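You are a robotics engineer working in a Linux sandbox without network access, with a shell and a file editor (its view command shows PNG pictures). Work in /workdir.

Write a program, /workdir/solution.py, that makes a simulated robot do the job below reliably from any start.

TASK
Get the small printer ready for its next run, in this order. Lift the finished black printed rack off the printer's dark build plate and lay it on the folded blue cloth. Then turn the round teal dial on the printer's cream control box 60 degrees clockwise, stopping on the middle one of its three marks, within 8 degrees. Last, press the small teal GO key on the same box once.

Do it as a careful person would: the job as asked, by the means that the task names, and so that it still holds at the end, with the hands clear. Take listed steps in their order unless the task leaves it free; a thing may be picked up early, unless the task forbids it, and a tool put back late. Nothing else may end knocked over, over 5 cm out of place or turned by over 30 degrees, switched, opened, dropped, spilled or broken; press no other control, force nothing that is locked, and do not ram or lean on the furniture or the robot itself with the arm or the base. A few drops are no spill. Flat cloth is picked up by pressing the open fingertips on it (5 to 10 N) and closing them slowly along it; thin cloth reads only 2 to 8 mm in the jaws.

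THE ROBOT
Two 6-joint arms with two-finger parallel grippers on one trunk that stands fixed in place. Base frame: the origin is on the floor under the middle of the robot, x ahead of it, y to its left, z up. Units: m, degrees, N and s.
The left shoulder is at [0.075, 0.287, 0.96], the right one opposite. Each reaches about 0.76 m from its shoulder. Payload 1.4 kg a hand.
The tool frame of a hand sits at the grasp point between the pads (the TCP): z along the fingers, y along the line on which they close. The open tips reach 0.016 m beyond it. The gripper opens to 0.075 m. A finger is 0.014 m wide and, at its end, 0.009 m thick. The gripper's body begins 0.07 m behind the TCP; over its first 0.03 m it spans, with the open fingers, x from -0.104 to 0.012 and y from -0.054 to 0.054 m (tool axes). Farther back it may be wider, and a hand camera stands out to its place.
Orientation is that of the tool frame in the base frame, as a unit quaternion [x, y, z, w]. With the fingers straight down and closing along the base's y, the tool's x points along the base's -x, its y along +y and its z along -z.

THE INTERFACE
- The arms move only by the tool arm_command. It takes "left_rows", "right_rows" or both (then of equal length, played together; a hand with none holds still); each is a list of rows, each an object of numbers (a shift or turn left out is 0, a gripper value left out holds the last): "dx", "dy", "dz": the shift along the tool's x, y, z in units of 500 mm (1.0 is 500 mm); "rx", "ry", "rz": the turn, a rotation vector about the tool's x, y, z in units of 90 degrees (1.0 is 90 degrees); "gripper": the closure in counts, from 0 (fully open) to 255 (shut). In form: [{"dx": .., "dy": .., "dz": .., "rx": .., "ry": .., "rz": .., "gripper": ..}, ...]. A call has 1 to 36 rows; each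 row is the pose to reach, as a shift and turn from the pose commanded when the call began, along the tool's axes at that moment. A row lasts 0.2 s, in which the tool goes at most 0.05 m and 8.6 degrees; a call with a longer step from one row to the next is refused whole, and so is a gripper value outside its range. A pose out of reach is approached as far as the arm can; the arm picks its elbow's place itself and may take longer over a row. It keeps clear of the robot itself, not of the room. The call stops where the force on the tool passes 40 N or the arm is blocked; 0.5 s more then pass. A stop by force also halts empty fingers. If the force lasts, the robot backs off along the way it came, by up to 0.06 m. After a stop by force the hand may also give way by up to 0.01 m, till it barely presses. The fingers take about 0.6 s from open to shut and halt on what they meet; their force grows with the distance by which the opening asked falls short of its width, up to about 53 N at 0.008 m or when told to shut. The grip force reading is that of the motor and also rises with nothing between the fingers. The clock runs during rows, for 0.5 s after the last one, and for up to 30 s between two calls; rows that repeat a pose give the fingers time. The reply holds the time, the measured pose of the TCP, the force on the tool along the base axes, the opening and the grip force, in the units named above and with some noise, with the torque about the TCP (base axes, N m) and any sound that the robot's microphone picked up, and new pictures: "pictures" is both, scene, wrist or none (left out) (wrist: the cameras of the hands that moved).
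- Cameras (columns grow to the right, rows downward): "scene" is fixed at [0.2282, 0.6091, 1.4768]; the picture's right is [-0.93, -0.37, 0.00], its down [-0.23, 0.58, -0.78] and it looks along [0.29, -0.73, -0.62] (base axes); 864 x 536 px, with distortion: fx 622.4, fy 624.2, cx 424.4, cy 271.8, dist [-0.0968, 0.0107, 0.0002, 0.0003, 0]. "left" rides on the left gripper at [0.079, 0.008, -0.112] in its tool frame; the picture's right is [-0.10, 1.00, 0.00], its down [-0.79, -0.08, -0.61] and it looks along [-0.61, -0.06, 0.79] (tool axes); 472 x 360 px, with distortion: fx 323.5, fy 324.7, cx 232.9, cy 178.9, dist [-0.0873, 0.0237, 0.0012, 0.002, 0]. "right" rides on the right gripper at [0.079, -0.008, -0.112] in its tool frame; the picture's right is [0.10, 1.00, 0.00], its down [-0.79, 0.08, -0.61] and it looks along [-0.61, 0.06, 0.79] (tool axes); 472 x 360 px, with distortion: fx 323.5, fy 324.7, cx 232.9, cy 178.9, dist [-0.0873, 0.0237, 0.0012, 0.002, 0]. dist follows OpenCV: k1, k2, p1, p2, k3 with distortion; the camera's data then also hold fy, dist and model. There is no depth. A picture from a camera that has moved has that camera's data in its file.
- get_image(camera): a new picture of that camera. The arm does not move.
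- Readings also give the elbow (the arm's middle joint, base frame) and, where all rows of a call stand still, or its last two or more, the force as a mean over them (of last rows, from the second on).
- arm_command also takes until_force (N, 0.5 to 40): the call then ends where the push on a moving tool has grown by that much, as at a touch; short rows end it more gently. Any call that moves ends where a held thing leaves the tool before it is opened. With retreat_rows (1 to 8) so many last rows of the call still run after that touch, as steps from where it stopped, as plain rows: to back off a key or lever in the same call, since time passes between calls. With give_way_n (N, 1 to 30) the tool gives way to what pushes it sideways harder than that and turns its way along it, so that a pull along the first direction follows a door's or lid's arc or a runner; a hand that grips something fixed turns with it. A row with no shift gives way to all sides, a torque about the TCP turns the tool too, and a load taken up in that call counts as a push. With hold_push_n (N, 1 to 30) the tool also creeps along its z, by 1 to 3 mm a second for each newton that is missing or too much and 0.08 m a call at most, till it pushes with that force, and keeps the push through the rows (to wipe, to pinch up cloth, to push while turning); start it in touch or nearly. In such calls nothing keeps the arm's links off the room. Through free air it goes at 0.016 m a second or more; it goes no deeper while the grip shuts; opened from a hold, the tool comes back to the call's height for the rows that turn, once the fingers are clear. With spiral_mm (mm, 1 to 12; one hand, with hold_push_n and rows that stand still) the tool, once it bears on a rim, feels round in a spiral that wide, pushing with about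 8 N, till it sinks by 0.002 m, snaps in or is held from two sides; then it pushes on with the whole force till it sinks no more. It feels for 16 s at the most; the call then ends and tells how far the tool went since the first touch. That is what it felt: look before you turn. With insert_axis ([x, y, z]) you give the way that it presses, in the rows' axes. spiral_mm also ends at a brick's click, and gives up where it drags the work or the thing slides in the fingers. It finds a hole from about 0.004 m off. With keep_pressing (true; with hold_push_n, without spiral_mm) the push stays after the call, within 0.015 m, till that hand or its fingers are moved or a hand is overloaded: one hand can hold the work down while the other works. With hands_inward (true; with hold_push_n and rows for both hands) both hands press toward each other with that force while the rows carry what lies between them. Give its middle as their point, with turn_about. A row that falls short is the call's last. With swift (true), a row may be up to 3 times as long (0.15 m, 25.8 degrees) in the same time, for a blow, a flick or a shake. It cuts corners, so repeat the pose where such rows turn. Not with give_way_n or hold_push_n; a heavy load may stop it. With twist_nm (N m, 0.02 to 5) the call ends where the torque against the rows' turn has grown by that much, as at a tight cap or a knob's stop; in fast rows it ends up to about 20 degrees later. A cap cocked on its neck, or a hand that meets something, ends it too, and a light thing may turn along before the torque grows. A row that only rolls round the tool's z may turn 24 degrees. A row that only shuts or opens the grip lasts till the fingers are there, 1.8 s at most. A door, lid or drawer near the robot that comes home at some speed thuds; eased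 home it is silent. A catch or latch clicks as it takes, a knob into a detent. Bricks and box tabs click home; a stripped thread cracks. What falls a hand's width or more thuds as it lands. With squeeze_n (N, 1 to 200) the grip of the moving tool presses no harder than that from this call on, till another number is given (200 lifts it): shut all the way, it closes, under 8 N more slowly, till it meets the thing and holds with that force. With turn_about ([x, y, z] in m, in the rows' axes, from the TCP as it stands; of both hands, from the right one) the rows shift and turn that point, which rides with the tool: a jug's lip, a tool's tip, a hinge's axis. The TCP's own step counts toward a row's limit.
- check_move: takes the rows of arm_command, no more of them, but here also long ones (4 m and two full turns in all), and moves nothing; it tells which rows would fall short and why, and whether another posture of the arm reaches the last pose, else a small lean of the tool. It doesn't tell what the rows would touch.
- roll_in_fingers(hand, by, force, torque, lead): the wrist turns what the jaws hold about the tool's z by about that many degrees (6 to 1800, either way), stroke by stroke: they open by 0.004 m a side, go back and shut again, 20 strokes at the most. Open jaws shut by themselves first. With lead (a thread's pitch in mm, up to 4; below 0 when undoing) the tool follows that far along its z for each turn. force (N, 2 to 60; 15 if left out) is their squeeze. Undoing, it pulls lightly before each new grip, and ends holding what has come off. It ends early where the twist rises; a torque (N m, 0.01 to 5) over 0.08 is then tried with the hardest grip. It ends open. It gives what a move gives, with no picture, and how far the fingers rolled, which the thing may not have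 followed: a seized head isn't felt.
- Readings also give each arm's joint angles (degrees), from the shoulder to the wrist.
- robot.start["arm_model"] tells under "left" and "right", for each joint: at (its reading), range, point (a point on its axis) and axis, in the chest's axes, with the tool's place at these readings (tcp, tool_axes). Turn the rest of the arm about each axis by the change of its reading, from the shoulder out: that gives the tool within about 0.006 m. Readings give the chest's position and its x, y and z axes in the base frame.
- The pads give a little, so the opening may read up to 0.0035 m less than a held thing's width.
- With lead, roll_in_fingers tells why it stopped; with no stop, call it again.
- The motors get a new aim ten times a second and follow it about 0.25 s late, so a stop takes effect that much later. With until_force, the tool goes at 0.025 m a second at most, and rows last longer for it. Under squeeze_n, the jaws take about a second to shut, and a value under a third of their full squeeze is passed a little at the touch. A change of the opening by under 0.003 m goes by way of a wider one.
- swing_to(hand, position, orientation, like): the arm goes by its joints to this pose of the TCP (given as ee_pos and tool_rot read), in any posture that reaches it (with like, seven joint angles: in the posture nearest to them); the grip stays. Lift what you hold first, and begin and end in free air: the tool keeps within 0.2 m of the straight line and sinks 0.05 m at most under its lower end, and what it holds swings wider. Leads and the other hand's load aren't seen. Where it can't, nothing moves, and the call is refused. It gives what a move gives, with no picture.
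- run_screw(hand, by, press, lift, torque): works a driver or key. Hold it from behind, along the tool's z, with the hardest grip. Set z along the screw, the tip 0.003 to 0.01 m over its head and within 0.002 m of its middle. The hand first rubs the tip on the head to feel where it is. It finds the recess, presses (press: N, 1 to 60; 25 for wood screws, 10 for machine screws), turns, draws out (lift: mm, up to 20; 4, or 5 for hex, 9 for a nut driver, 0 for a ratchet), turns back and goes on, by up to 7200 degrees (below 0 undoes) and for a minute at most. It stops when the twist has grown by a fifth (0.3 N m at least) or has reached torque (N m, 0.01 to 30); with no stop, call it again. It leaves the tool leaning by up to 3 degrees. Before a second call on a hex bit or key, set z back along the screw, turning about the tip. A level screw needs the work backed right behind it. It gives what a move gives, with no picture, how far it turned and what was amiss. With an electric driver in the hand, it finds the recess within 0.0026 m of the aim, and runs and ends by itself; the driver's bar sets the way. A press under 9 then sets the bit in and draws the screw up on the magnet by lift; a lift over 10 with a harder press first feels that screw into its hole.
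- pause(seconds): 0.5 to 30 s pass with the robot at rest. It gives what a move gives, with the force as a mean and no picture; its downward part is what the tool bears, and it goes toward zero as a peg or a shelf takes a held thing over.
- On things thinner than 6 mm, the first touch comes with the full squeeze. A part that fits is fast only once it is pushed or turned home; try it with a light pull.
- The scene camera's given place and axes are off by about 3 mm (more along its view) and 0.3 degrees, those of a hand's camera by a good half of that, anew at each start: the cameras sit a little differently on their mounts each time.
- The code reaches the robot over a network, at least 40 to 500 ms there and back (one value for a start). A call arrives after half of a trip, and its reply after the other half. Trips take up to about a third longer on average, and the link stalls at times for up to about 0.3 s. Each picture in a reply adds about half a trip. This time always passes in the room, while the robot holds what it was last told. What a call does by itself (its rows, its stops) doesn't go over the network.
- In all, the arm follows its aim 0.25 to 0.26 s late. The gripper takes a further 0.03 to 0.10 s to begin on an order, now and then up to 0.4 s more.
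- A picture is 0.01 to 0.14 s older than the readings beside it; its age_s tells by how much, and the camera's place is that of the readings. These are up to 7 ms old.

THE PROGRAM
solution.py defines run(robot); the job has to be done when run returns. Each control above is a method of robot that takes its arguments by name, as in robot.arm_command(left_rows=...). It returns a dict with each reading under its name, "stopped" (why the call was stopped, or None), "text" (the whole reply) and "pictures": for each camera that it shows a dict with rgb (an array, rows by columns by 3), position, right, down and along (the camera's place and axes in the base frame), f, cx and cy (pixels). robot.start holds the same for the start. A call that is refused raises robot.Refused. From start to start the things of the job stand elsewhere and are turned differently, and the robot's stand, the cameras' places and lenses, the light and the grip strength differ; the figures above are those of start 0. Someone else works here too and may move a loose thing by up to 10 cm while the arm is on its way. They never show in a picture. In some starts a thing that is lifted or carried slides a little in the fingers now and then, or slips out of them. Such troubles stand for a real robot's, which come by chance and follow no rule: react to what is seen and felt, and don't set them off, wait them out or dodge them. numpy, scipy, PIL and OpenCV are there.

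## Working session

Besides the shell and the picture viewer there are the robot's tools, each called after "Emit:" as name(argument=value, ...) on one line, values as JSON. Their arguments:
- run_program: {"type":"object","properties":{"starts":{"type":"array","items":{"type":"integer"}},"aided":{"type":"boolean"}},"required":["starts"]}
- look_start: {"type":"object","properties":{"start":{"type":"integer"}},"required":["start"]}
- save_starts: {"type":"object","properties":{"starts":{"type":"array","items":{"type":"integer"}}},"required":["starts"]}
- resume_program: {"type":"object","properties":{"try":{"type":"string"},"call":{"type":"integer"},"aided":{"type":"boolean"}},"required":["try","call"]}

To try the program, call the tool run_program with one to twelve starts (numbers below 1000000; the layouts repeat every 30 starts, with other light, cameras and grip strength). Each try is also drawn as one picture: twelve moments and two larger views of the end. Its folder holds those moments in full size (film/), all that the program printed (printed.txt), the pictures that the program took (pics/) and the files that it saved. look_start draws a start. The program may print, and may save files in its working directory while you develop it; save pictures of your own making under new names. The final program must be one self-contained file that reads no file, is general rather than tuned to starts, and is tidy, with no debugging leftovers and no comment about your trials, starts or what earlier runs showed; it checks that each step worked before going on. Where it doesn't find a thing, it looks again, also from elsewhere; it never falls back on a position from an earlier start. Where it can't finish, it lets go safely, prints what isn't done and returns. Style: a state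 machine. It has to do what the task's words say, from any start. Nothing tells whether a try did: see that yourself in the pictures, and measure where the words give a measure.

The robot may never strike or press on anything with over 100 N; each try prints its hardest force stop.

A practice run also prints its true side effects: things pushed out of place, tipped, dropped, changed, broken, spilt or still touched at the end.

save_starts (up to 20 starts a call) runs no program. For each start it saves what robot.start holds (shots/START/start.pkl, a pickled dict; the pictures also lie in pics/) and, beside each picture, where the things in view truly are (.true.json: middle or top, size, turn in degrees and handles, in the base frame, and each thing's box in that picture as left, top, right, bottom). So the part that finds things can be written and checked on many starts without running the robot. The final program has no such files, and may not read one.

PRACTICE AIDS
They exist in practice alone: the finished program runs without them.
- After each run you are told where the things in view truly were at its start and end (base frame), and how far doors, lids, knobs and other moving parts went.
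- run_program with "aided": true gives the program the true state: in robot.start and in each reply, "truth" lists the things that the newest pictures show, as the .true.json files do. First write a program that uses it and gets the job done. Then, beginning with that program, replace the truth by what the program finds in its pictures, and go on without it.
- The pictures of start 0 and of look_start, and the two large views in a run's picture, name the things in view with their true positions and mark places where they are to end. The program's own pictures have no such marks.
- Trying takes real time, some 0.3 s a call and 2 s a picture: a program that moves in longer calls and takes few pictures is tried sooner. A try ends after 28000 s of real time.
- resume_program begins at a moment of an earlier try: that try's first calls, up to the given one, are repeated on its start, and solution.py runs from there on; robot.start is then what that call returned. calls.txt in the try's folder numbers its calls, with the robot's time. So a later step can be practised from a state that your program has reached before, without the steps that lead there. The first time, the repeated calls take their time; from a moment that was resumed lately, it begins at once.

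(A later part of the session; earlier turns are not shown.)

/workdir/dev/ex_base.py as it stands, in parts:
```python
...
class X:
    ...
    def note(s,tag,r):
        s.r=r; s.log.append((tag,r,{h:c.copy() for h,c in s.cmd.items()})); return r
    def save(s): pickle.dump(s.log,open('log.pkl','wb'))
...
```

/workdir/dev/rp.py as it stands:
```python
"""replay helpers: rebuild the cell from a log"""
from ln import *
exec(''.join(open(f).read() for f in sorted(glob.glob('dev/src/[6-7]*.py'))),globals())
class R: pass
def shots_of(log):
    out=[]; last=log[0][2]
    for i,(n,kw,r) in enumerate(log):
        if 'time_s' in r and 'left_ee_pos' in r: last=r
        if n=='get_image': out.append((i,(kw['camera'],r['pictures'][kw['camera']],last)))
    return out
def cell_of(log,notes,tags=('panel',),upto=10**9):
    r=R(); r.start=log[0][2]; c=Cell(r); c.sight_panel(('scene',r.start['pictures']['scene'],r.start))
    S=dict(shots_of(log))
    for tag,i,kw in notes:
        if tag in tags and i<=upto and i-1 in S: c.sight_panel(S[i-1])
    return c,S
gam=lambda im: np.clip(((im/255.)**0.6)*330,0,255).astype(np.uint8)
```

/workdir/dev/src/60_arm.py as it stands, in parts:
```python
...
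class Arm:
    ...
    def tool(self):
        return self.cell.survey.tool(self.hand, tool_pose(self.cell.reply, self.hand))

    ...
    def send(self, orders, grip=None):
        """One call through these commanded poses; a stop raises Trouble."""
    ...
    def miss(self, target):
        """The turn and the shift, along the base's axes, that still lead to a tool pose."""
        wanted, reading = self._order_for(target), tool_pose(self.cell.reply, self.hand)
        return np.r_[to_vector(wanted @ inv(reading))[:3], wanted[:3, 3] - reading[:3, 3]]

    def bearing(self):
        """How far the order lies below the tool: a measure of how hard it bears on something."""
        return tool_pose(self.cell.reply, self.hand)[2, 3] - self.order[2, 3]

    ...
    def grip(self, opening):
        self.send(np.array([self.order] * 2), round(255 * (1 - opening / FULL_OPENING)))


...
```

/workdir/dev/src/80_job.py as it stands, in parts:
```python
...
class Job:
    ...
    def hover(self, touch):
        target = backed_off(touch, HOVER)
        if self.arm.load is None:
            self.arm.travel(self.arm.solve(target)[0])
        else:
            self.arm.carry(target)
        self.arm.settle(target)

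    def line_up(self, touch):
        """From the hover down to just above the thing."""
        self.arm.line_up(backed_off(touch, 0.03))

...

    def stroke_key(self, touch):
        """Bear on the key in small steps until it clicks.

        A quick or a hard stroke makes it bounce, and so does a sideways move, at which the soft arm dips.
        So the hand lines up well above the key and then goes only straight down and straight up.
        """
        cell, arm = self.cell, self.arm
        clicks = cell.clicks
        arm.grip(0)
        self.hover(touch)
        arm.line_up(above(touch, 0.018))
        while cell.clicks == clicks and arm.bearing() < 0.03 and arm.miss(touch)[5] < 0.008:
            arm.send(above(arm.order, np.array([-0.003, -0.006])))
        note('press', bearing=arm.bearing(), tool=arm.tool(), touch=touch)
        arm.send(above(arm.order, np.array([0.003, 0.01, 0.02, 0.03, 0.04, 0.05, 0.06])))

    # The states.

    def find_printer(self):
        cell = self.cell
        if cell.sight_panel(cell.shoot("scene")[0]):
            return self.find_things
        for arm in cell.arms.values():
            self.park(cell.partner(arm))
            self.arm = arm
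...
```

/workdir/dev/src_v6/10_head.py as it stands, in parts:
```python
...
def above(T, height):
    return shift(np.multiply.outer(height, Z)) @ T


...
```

View /workdir/dev/m056.png

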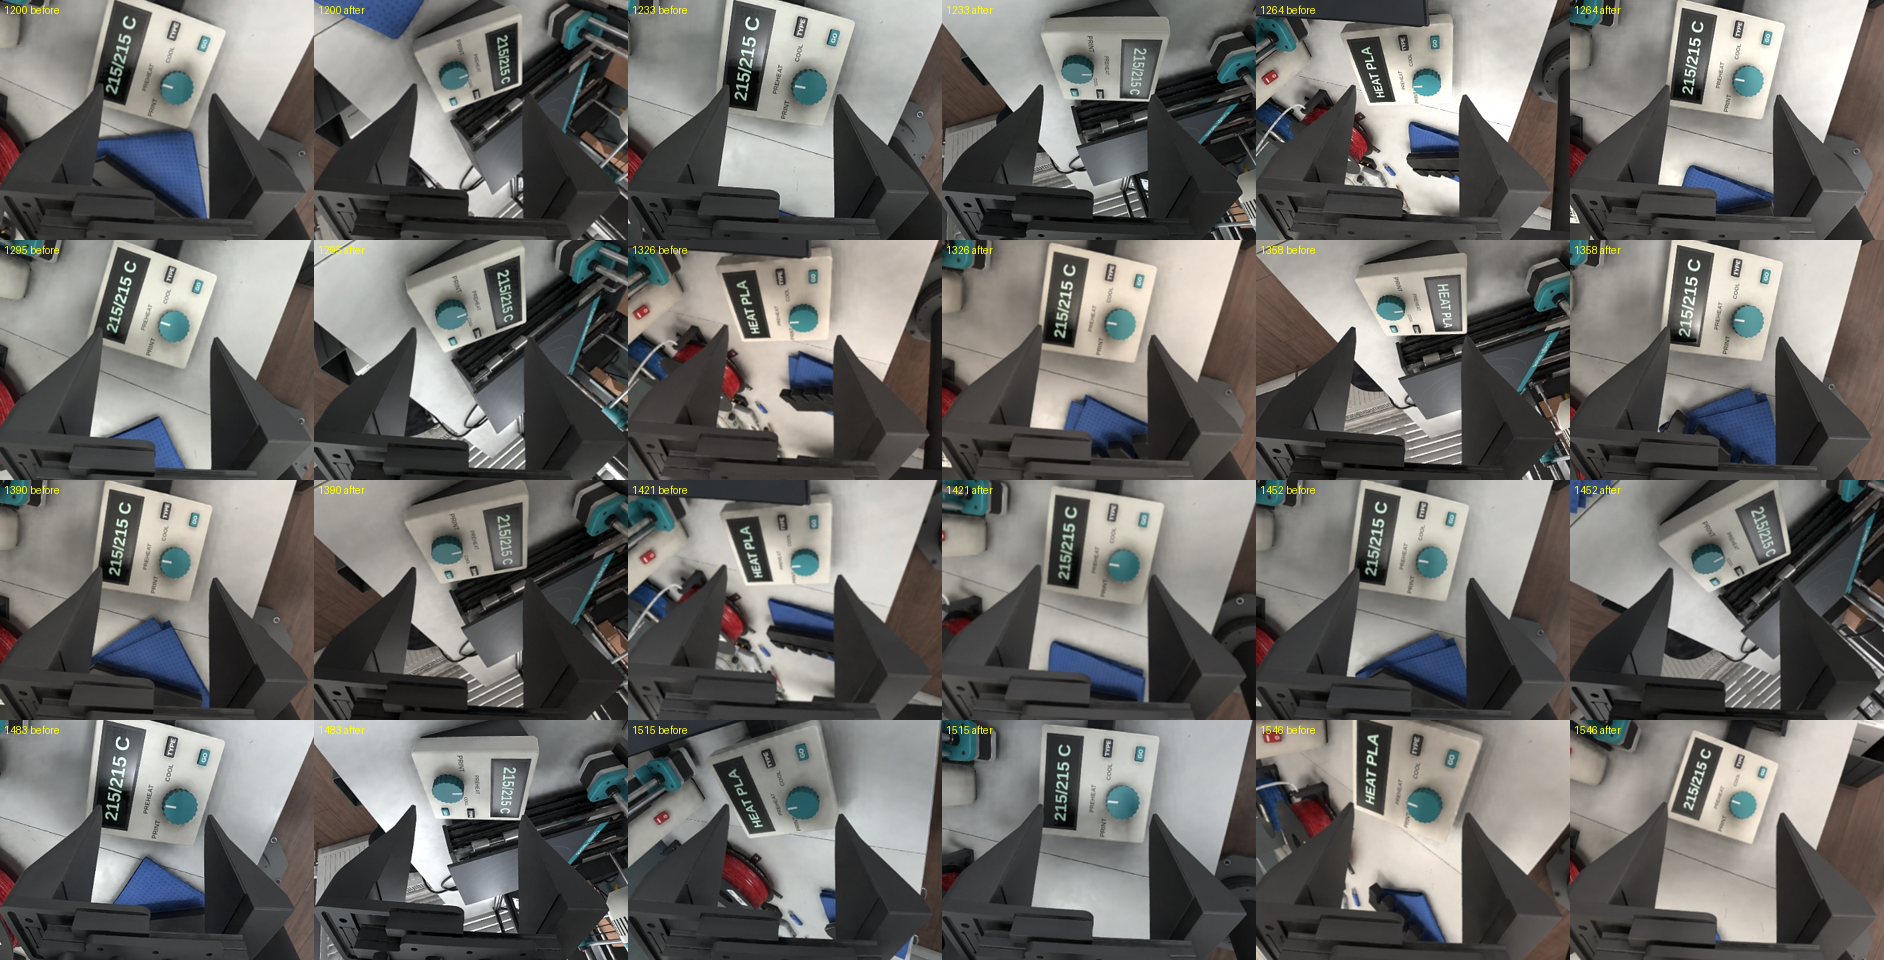

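```bash
cd /workdir; cp solution.py dev/final_056.py; cp -r dev/src dev/src_v7; cat dev/bx.sh; cat dev/xk10.py; cat dev/t29.py; cat dev/t23.py; cat dev/rec.py
```

```text
cd /workdir; (cat dev/src/*.py "$1"; echo "$2"; cat dev/rec.py) > solution.py; python -c "import ast;ast.parse(open(\"solution.py\").read())"


def run(robot):
    job=Job(robot); cell=job.cell
    job.find_printer(); job.work_with(job.arm)
    job.steps_done=1; state=job.turn_dial
    while job.steps_done==1: state=job.attempt(state)
    rng=np.random.default_rng(1)
    hands=['right']+['left']*int(plan_key(cell.arms['left'])[0]>plan_key(cell.arms['right'])[0]-0.5)
    for hand in hands:
        arm=cell.arms[hand]; job.work_with(arm); touch=plan_key(arm)[1]
        q,_=cell.viewpoints(arm,PANEL_MIDDLE,0.2,0.28,40*DEG,0.04)
        q=q[np.argsort(np.linalg.norm(q-arm.solve(touch)[0],axis=1))[:len(q)//2+1]]
        for rep in range(REPS//len(hands)):
            c0=cell.clicks; at=bear=None
            try:
                arm.travel(q[rng.integers(len(q))])
                t=shift(np.r_[rng.normal(0,0.0007,2),0])@touch
                job.stroke_key(t); r=str(cell.clicks-c0)
                kw=[k for tag,i,k in NOTES if tag=='press'][-1]
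                at=(inv(PANEL)@kw['tool']-inv(PANEL)@t)[:3,3]*1000; bear=kw['bearing']
            except Trouble as e:
                r='STOP'; print(e); job.attempt(job.recover)
            note('stroke',style=hand,r=r,at=at,bear=bear)
from lg import *
import os
from collections import defaultdict,Counter
np.set_printoptions(precision=1,suppress=True,linewidth=200,formatter={'float':lambda v:f'{v:5.1f}'})
T=defaultdict(lambda: defaultdict(list)); AT=defaultdict(list)
for b in sys.argv[1:]:
  for d in sorted(glob.glob(f'runs/{b}_start*')):
    run=os.path.basename(d); log,notes=load(run)
    for t,i,kw in notes:
        if t=='stroke':
            T[kw['style']][run.split('start')[1]].append(kw['r'])
            if kw['r']=='1': AT[kw['style']].append(np.r_[kw['at'],kw['bear']*1000])
for s,R in T.items():
    allr=sum(R.values(),[])
    print(s,'bad',sum(r not in('1','0') for r in allr),'miss',allr.count('0'),'of',len(allr),'at',np.mean(AT[s],0),np.std(AT[s],0),{k:' '.join(r for r in v if r!='1') for k,v in R.items() if any(r!='1' for r in v)})
from rp import *
def trace(run,show=True):
    log,notes=load(run)
    ps=[(i,kw) for t,i,kw in notes if t=='press' and 'height' not in kw]
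    if not ps: return
    i1,kw=ps[0]; touch=kw['touch']
    c,S=cell_of(log,notes,('panel','pointer'),upto=i1)
    order={h:tool_pose(log[0][2],h) for h in HANDS}; rows_out=[]
    for i,(name,k,r) in enumerate(log[:i1+1]):
        for h in HANDS:
            rows=k.get(h+'_rows')
            if rows:
                order[h]=order[h]@from_vector(np.array([rows[-1].get(x,0) for x in ('rx','ry','rz','dx','dy','dz')])*np.repeat([90*DEG,0.5],3))
                if r['stopped']: order[h]=tool_pose(r,h)
                T=c.survey.tool(h,tool_pose(r,h)); O=c.survey.tool(h,order[h])
                if i>i1-16 and np.linalg.norm((T-touch)[:3,3])<0.07:
                    rows_out.append((i,len(rows),(T-touch)[:3,3]*1000,(O-touch)[:3,3]*1000,np.degrees(to_vector(T@inv(touch))[:3]),r[h+'_wrist_force'],r.get('heard')))
    if show:
        print('==',run,'tool z axis',touch[:3,2]*100)
        for x in rows_out: print(*x)
    return rows_out
if __name__=='__main__':
    for run in sys.argv[1:]: trace(run)


# ---- dev recorder
import pickle as _pickle, time as _time, traceback as _tb
_run = run
class _Rec:
    def __init__(s, robot):
        s.robot = robot; s.start = robot.start; s.Refused = robot.Refused; s.log = [("start", {}, robot.start)]
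    def __getattr__(s, name):
        def call(**kw):
            r = getattr(s.robot, name)(**kw)
            s.log.append((name, kw, r))
            return r
        return call
NOTES = []
def note(tag, **kw):
    NOTES.append((tag, len(_REC.log), kw))
def run(robot):
    global _REC
    _REC = _Rec(robot)
    try:
        _run(_REC)
    except Exception:
        _tb.print_exc()
        print(_tb.format_exc())
    finally:
        _pickle.dump((_REC.log, NOTES), open("log.pkl", "wb"))
```

```bash
cd /workdir; python - <<'E'
from PIL import Image
M=Image.new('RGB',(1280,1800))
for i,s in enumerate((1326,1421,1483)):
    M.paste(Image.open(f'runs/056_start{s}/film.png').crop((0,0,1280,600)),(0,600*i))
M.save('dev/m056b.png')
E
```

```text
(no output)
```

View /workdir/dev/m056b.png

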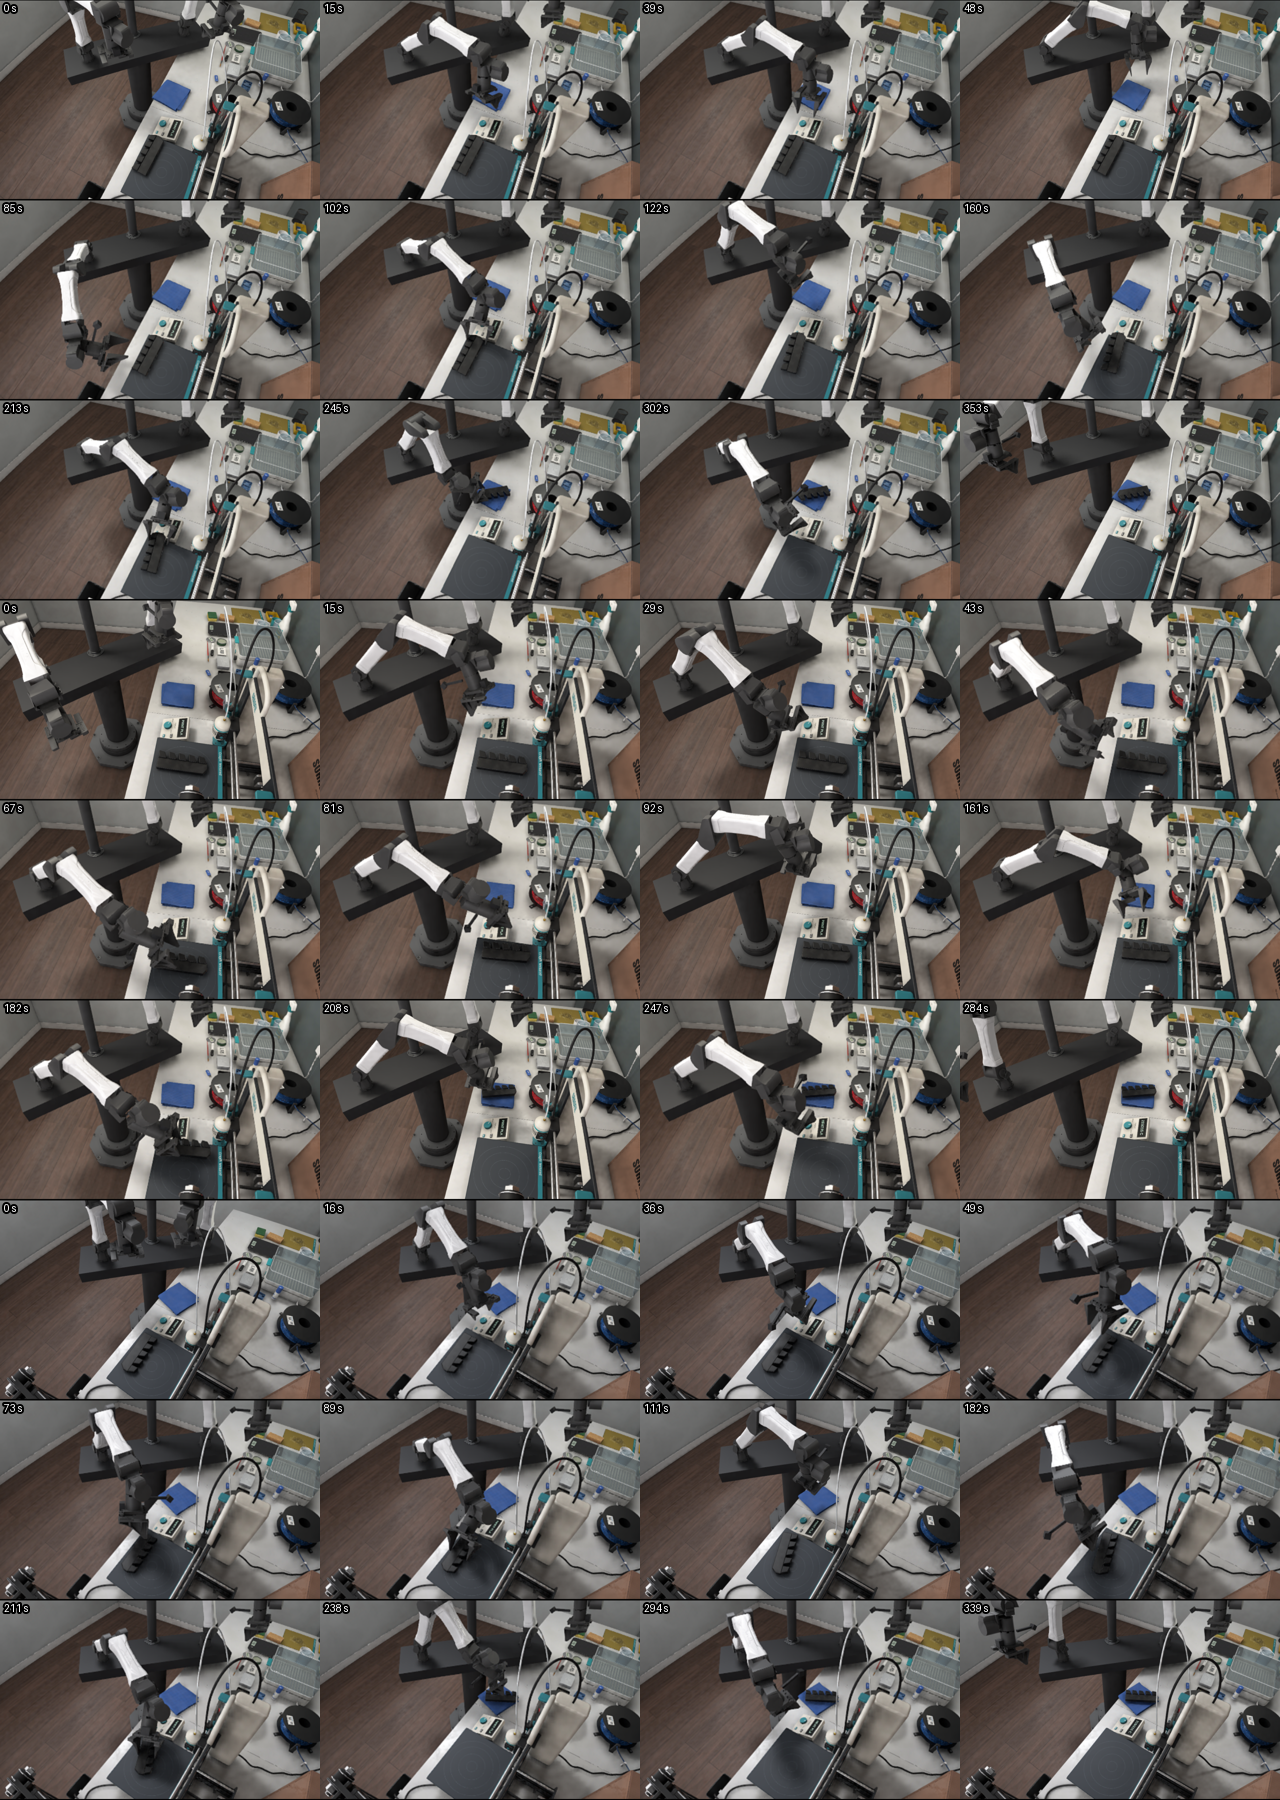

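```bash
cd /workdir; python dev/t23.py 055_start727 055_start751 055_start865 055_start799 055_start704 055_start1004 2>&1 | cut -c1-200
```

```text
== 055_start727 tool z axis [ 49.9  -1.8 -86.6]
87 16 [-26.5   2.7  34.9] [-24.5   3.2  43.4] [ 0.9  0.9 -0.3] [0.8, 0.3, -1.0] None
88 2 [-25.3   3.   40.8] [-22.5   3.7  51.8] [ 0. -0. -0.] [1.7, -0.8, -0.9] None
89 5 [ 1.6  0.1 30. ] [ 2.2  0.8 26.5] [-0.9 -1.4  0.4] [-10.4, -6.8, 1.3] None
90 2 [ 0.8  0.7 19.1] [ 0.8  0.9 14.5] [-0.2 -0.1 -0.1] [-6.6, -3.7, 0.6] None
91 2 [-0.3  0.7 12.7] [0.8 0.8 8.5] [-0.   0.5 -0.1] [-8.5, -4.8, 0.7] None
92 2 [1.3 0.7 9.8] [0.8 0.8 2.6] [-0.1  0.1 -0. ] [-0.4, -0.9, 0.5] None
93 2 [ 2.4 -0.5  3.6] [ 0.7  0.7 -3.4] [-0.1  0.1 -0. ] [-6.3, -3.1, 3.3] None
94 2 [ 2.8 -0.3  2.7] [ 0.7  0.7 -9.4] [-0.2 -0.1 -0.1] [-0.7, 0.1, 3.3] click
95 7 [-2.1  1.8 37.2] [ 1.   1.3 50.5] [ 0.3  1.4 -0.1] [-5.2, -4.3, -3.0] None
== 055_start751 tool z axis [ 49.9  -1.8 -86.6]
89 16 [-25.6   2.3  36.9] [-24.3   3.   43.4] [ 0.6  0.7 -0.2] [4.0, 2.2, -1.9] None
90 2 [-24.1   2.9  43.4] [-23.    3.7  49.8] [0.1 0.1 0.1] [3.9, 1.1, -1.4] None
91 5 [-0.1  1.  27.6] [ 1.7  0.8 24.4] [-0.4 -0.4  0.6] [-6.8, -3.3, 1.2] None
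92 2 [ 2.6  0.  18.9] [ 2.2 -0.1 14.8] [-0.1 -0.3  0.3] [-4.1, -2.6, 0.3] None
93 2 [ 2.4 -0.4 18.9] [ 0.  -0.1 13.8] [-0.  -0.3  0. ] [-1.6, -1.1, 1.5] None
94 2 [ 0.1 -0.2 17.4] [-2.   0.4 12.9] [0.1 0.1 0.1] [0.2, 1.1, 2.0] None
95 2 [ 0.8 -0.5 15.3] [-2.1  0.3  6.9] [ 0.2 -0.2  0. ] [0.0, 0.0, 2.0] None
96 2 [ 0.6 -0.3  9.4] [-2.2  0.2  0.9] [ 0.1 -0.   0.1] [-0.4, -0.2, 1.4] None
97 2 [ 0.6 -0.6  3.6] [-2.2  0.2 -5.1] [ 0.2 -0.2  0. ] [-0.3, -0.1, 2.3] None
98 2 [ 1.2 -0.5 -0.4] [ -2.3   0.1 -11.1] [ 0.1 -0.3  0. ] [-2.6, -0.6, 3.3] click
99 7 [-3.9  1.5 39.1] [-1.5  0.7 49. ] [ 0.5  1.6 -0.1] [1.5, 0.0, -3.2] None
== 055_start865 tool z axis [ 49.9  -1.8 -86.6]
95 5 [-26.2   0.9  39.3] [-24.6   3.   43.4] [ 0.6  0.5 -0.2] [5.0, 1.3, -0.4] None
96 2 [-25.2   3.1  40.4] [-23.    5.1  47.4] [-0.1  0.4  0.1] [0.4, -1.0, -1.1] None
97 5 [ 0.5  1.9 26.2] [ 1.7  2.2 22. ] [-0.6 -0.7  0.4] [-4.1, -3.2, 0.2] None
98 2 [ 1.7  0.7 18.2] [ 1.4  0.4 13.8] [-0.4 -0.4  0.2] [-4.8, -2.4, 1.0] None
99 2 [ 0.9 -0.5 17.7] [-0.2 -0.1 13.5] [-0.2  0.1 -0.2] [-2.7, -2.1, 0.4] None
100 2 [ 0.8 -0.7 14. ] [-0.3 -0.2  7.5] [-0.1  0.2 -0.3] [-2.0, -1.0, 1.7] None
101 2 [ 2.2 -1.1  9.2] [-0.3 -0.3  1.5] [-0.1  0.  -0.4] [-1.6, -1.2, 1.5] None
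102 2 [ 1.9 -0.8  3.1] [-0.3 -0.3 -4.5] [-0.2  0.1 -0.4] [-0.1, -0.5, 1.0] None
103 2 [ 2.4 -1.3  1.2] [ -0.3  -0.4 -10.5] [-0.2 -0.2 -0.4] [-1.8, -0.8, 4.1] click
104 7 [-3.6 -0.1 39.2] [-0.2  0.2 49.6] [ 0.4  1.6 -0.4] [2.0, 1.4, -2.4] None
== 055_start799 tool z axis [ 48.6   7.1 -87.1]
89 9 [-21.8 -10.4  37.4] [-20.9 -10.6  43.8] [-1.1  0.6  0.5] [3.3, 4.0, -0.5] None
90 2 [-21.3 -10.9  43.2] [-19.9 -10.8  50.2] [ 0.1  0.1 -0.2] [2.2, 3.1, -0.2] None
91 5 [-2.1  0.  28. ] [ 1.  -0.1 24.1] [ 1.2 -0.7 -0.8] [-4.0, -3.8, 1.0] None
92 2 [ 0.8  1.5 18.1] [ 3.2 -0.1 13.7] [ 0.3 -0.2 -0.1] [-2.1, -0.8, 0.8] None
93 2 [ 1.1  1.5 18. ] [ 2.5 -1.5 13.3] [-0.1 -0.1  0.2] [-2.2, -0.6, 1.2] None
94 2 [ 0.4 -0.7 15.2] [ 1.6 -2.9 12.9] [-0.1  0.   0.3] [-3.1, -2.3, -0.9] None
95 2 [ 1.1  0.2 14.5] [ 1.6 -3.1  7. ] [ 0.  -0.2  0.2] [-2.1, -1.1, 2.2] None
96 2 [ 1.9 -0.7  8.8] [ 1.6 -3.2  1. ] [ 0.2 -0.2  0.1] [-0.3, 0.7, 2.2] None
97 2 [ 2.  -0.4  3.7] [ 1.6 -3.3 -5. ] [ 0.2 -0.2  0.1] [0.1, 0.8, 1.2] None
98 2 [ 2.8 -0.4  0.5] [  1.6  -3.4 -11. ] [ 0.2 -0.4  0.2] [-2.1, 0.0, 4.1] click
99 7 [-1.2 -4.3 38.5] [ 1.6 -2.2 48.8] [-1.1  1.1  0.2] [4.0, 4.7, -2.4] None
== 055_start704 tool z axis [ 49.9  -1.8 -86.6]
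82 16 [-26.6   1.4  35.8] [-24.6   3.1  43.4] [ 0.6  0.8 -0.5] [4.4, 2.2, -0.6] None
83 2 [-24.1   4.3  41.3] [-22.6   4.9  50.9] [-0.1  0.2 -0.2] [3.3, 1.0, -1.8] None
84 5 [ 1.8  0.3 31.1] [ 2.2  1.9 25.6] [-0.6 -1.3  0.1] [-5.4, -3.3, -0.2] None
85 2 [ 1.1  0.6 18. ] [ 0.5  1.8 12.5] [-0.3  0.2  0.1] [-8.4, -4.4, 1.9] None
86 2 [ 1.2  0.2 15.5] [0.4 1.8 6.5] [-0.3  0.1  0.1] [-5.8, -3.8, 2.3] None
87 2 [ 2.8 -0.  10.7] [0.3 1.7 0.6] [-0.3 -0.1  0.1] [-0.3, -0.8, 1.7] None
88 2 [2.  0.4 4.2] [ 0.2  1.6 -5.4] [-0.4  0.   0.1] [0.4, 0.6, 1.6] None
89 2 [ 2.7 -0.2  1.8] [  0.1   1.6 -11.4] [-0.4 -0.2  0.1] [1.3, 0.0, 3.6] click
90 7 [-2.   2.  35.9] [ 1.2  2.1 48.5] [0.1 1.5 0.1] [0.5, 1.0, -1.7] None
== 055_start1004 tool z axis [ 49.9  -1.8 -86.6]
93 16 [-26.7   1.3  34.8] [-24.6   3.2  43.3] [ 0.7  0.7 -0.2] [2.1, 0.5, -0.6] None
94 2 [-24.7   4.6  42. ] [-22.6   5.   51.9] [0.1 0.1 0.1] [1.8, 1.1, -0.8] None
95 5 [ 1.9  0.4 31.8] [ 2.1  2.1 26.5] [-0.4 -1.2  0.3] [-5.7, -3.3, -0.3] None
96 2 [ 0.1  1.6 17.6] [ 0.3  2.  12.7] [-0.3  0.2  0. ] [-2.6, -1.1, 1.0] None
97 2 [ 2.2  0.8 15.2] [0.2 1.9 6.7] [-0.5 -0.3 -0.1] [4.5, 3.2, 0.4] None
98 2 [ 2.   1.  10.2] [0.1 1.9 0.7] [-0.5 -0.3 -0.1] [-0.9, -1.0, 1.5] None
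99 2 [2.4 0.5 4.6] [ 0.   1.9 -5.2] [-0.5 -0.3 -0.1] [0.4, -0.5, 1.2] None
100 2 [3.  1.  1.5] [ -0.    1.9 -11.2] [-0.5 -0.4  0.1] [0.6, -0.9, 3.1] click
101 7 [-2.6  1.9 35.7] [ 0.8  2.1 48.6] [ 0.   1.3 -0.2] [-1.4, -0.7, -3.9] None
```

```bash
cd /workdir; python - <<'E'
p='dev/src/80_job.py'
s=open(p).read()
old=s[s.index("    def stroke_key(self, touch):"):s.index("    # The states.")]
new='''    def stroke_key(self, touch):
        """Bear on the key in small steps until it clicks, push it home and lift off.

        A quick or a hard stroke makes it bounce, and so does a sideways move, at which the soft arm dips.
        So the hand lines up well above the key and then goes only straight down and straight up.
        """
        cell, arm = self.cell, self.arm
        clicks = cell.clicks
        arm.grip(0)
        self.hover(touch)
        arm.line_up(above(touch, 0.018))
        while cell.clicks == clicks and arm.bearing() < 0.03 and arm.miss(touch)[5] < 0.008:
            arm.send(above(arm.order, np.array([-0.003, -0.006])))
        note('press', bearing=arm.bearing(), tool=arm.tool(), touch=touch)
        home, off = (-0.002, -0.004, -0.005, -0.005), (-0.002, 0.003, 0.01, 0.02, 0.03, 0.04, 0.05, 0.06)
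        arm.send(above(arm.order, np.array(home + off)))

'''
open(p,'w').write(s.replace(old,new))
E
sh dev/bx.sh dev/xk10.py "REPS=60"; ls runs | grep -E "^05[0-4]" | tr '\n' ' '
```

```text
050_start494 051_start109 051_start11 051_start118 051_start120 051_start494 051_start75 051_start76 051_start97 052_start14 052_start44 052_start494 052_start7 052_start76 052_start97 053_start109 053_start12 053_start123 053_start133 053_start140 053_start92 054_start109 054_start11 054_start118 054_start144 054_start23 054_start494 054_start75 054_start97 
```

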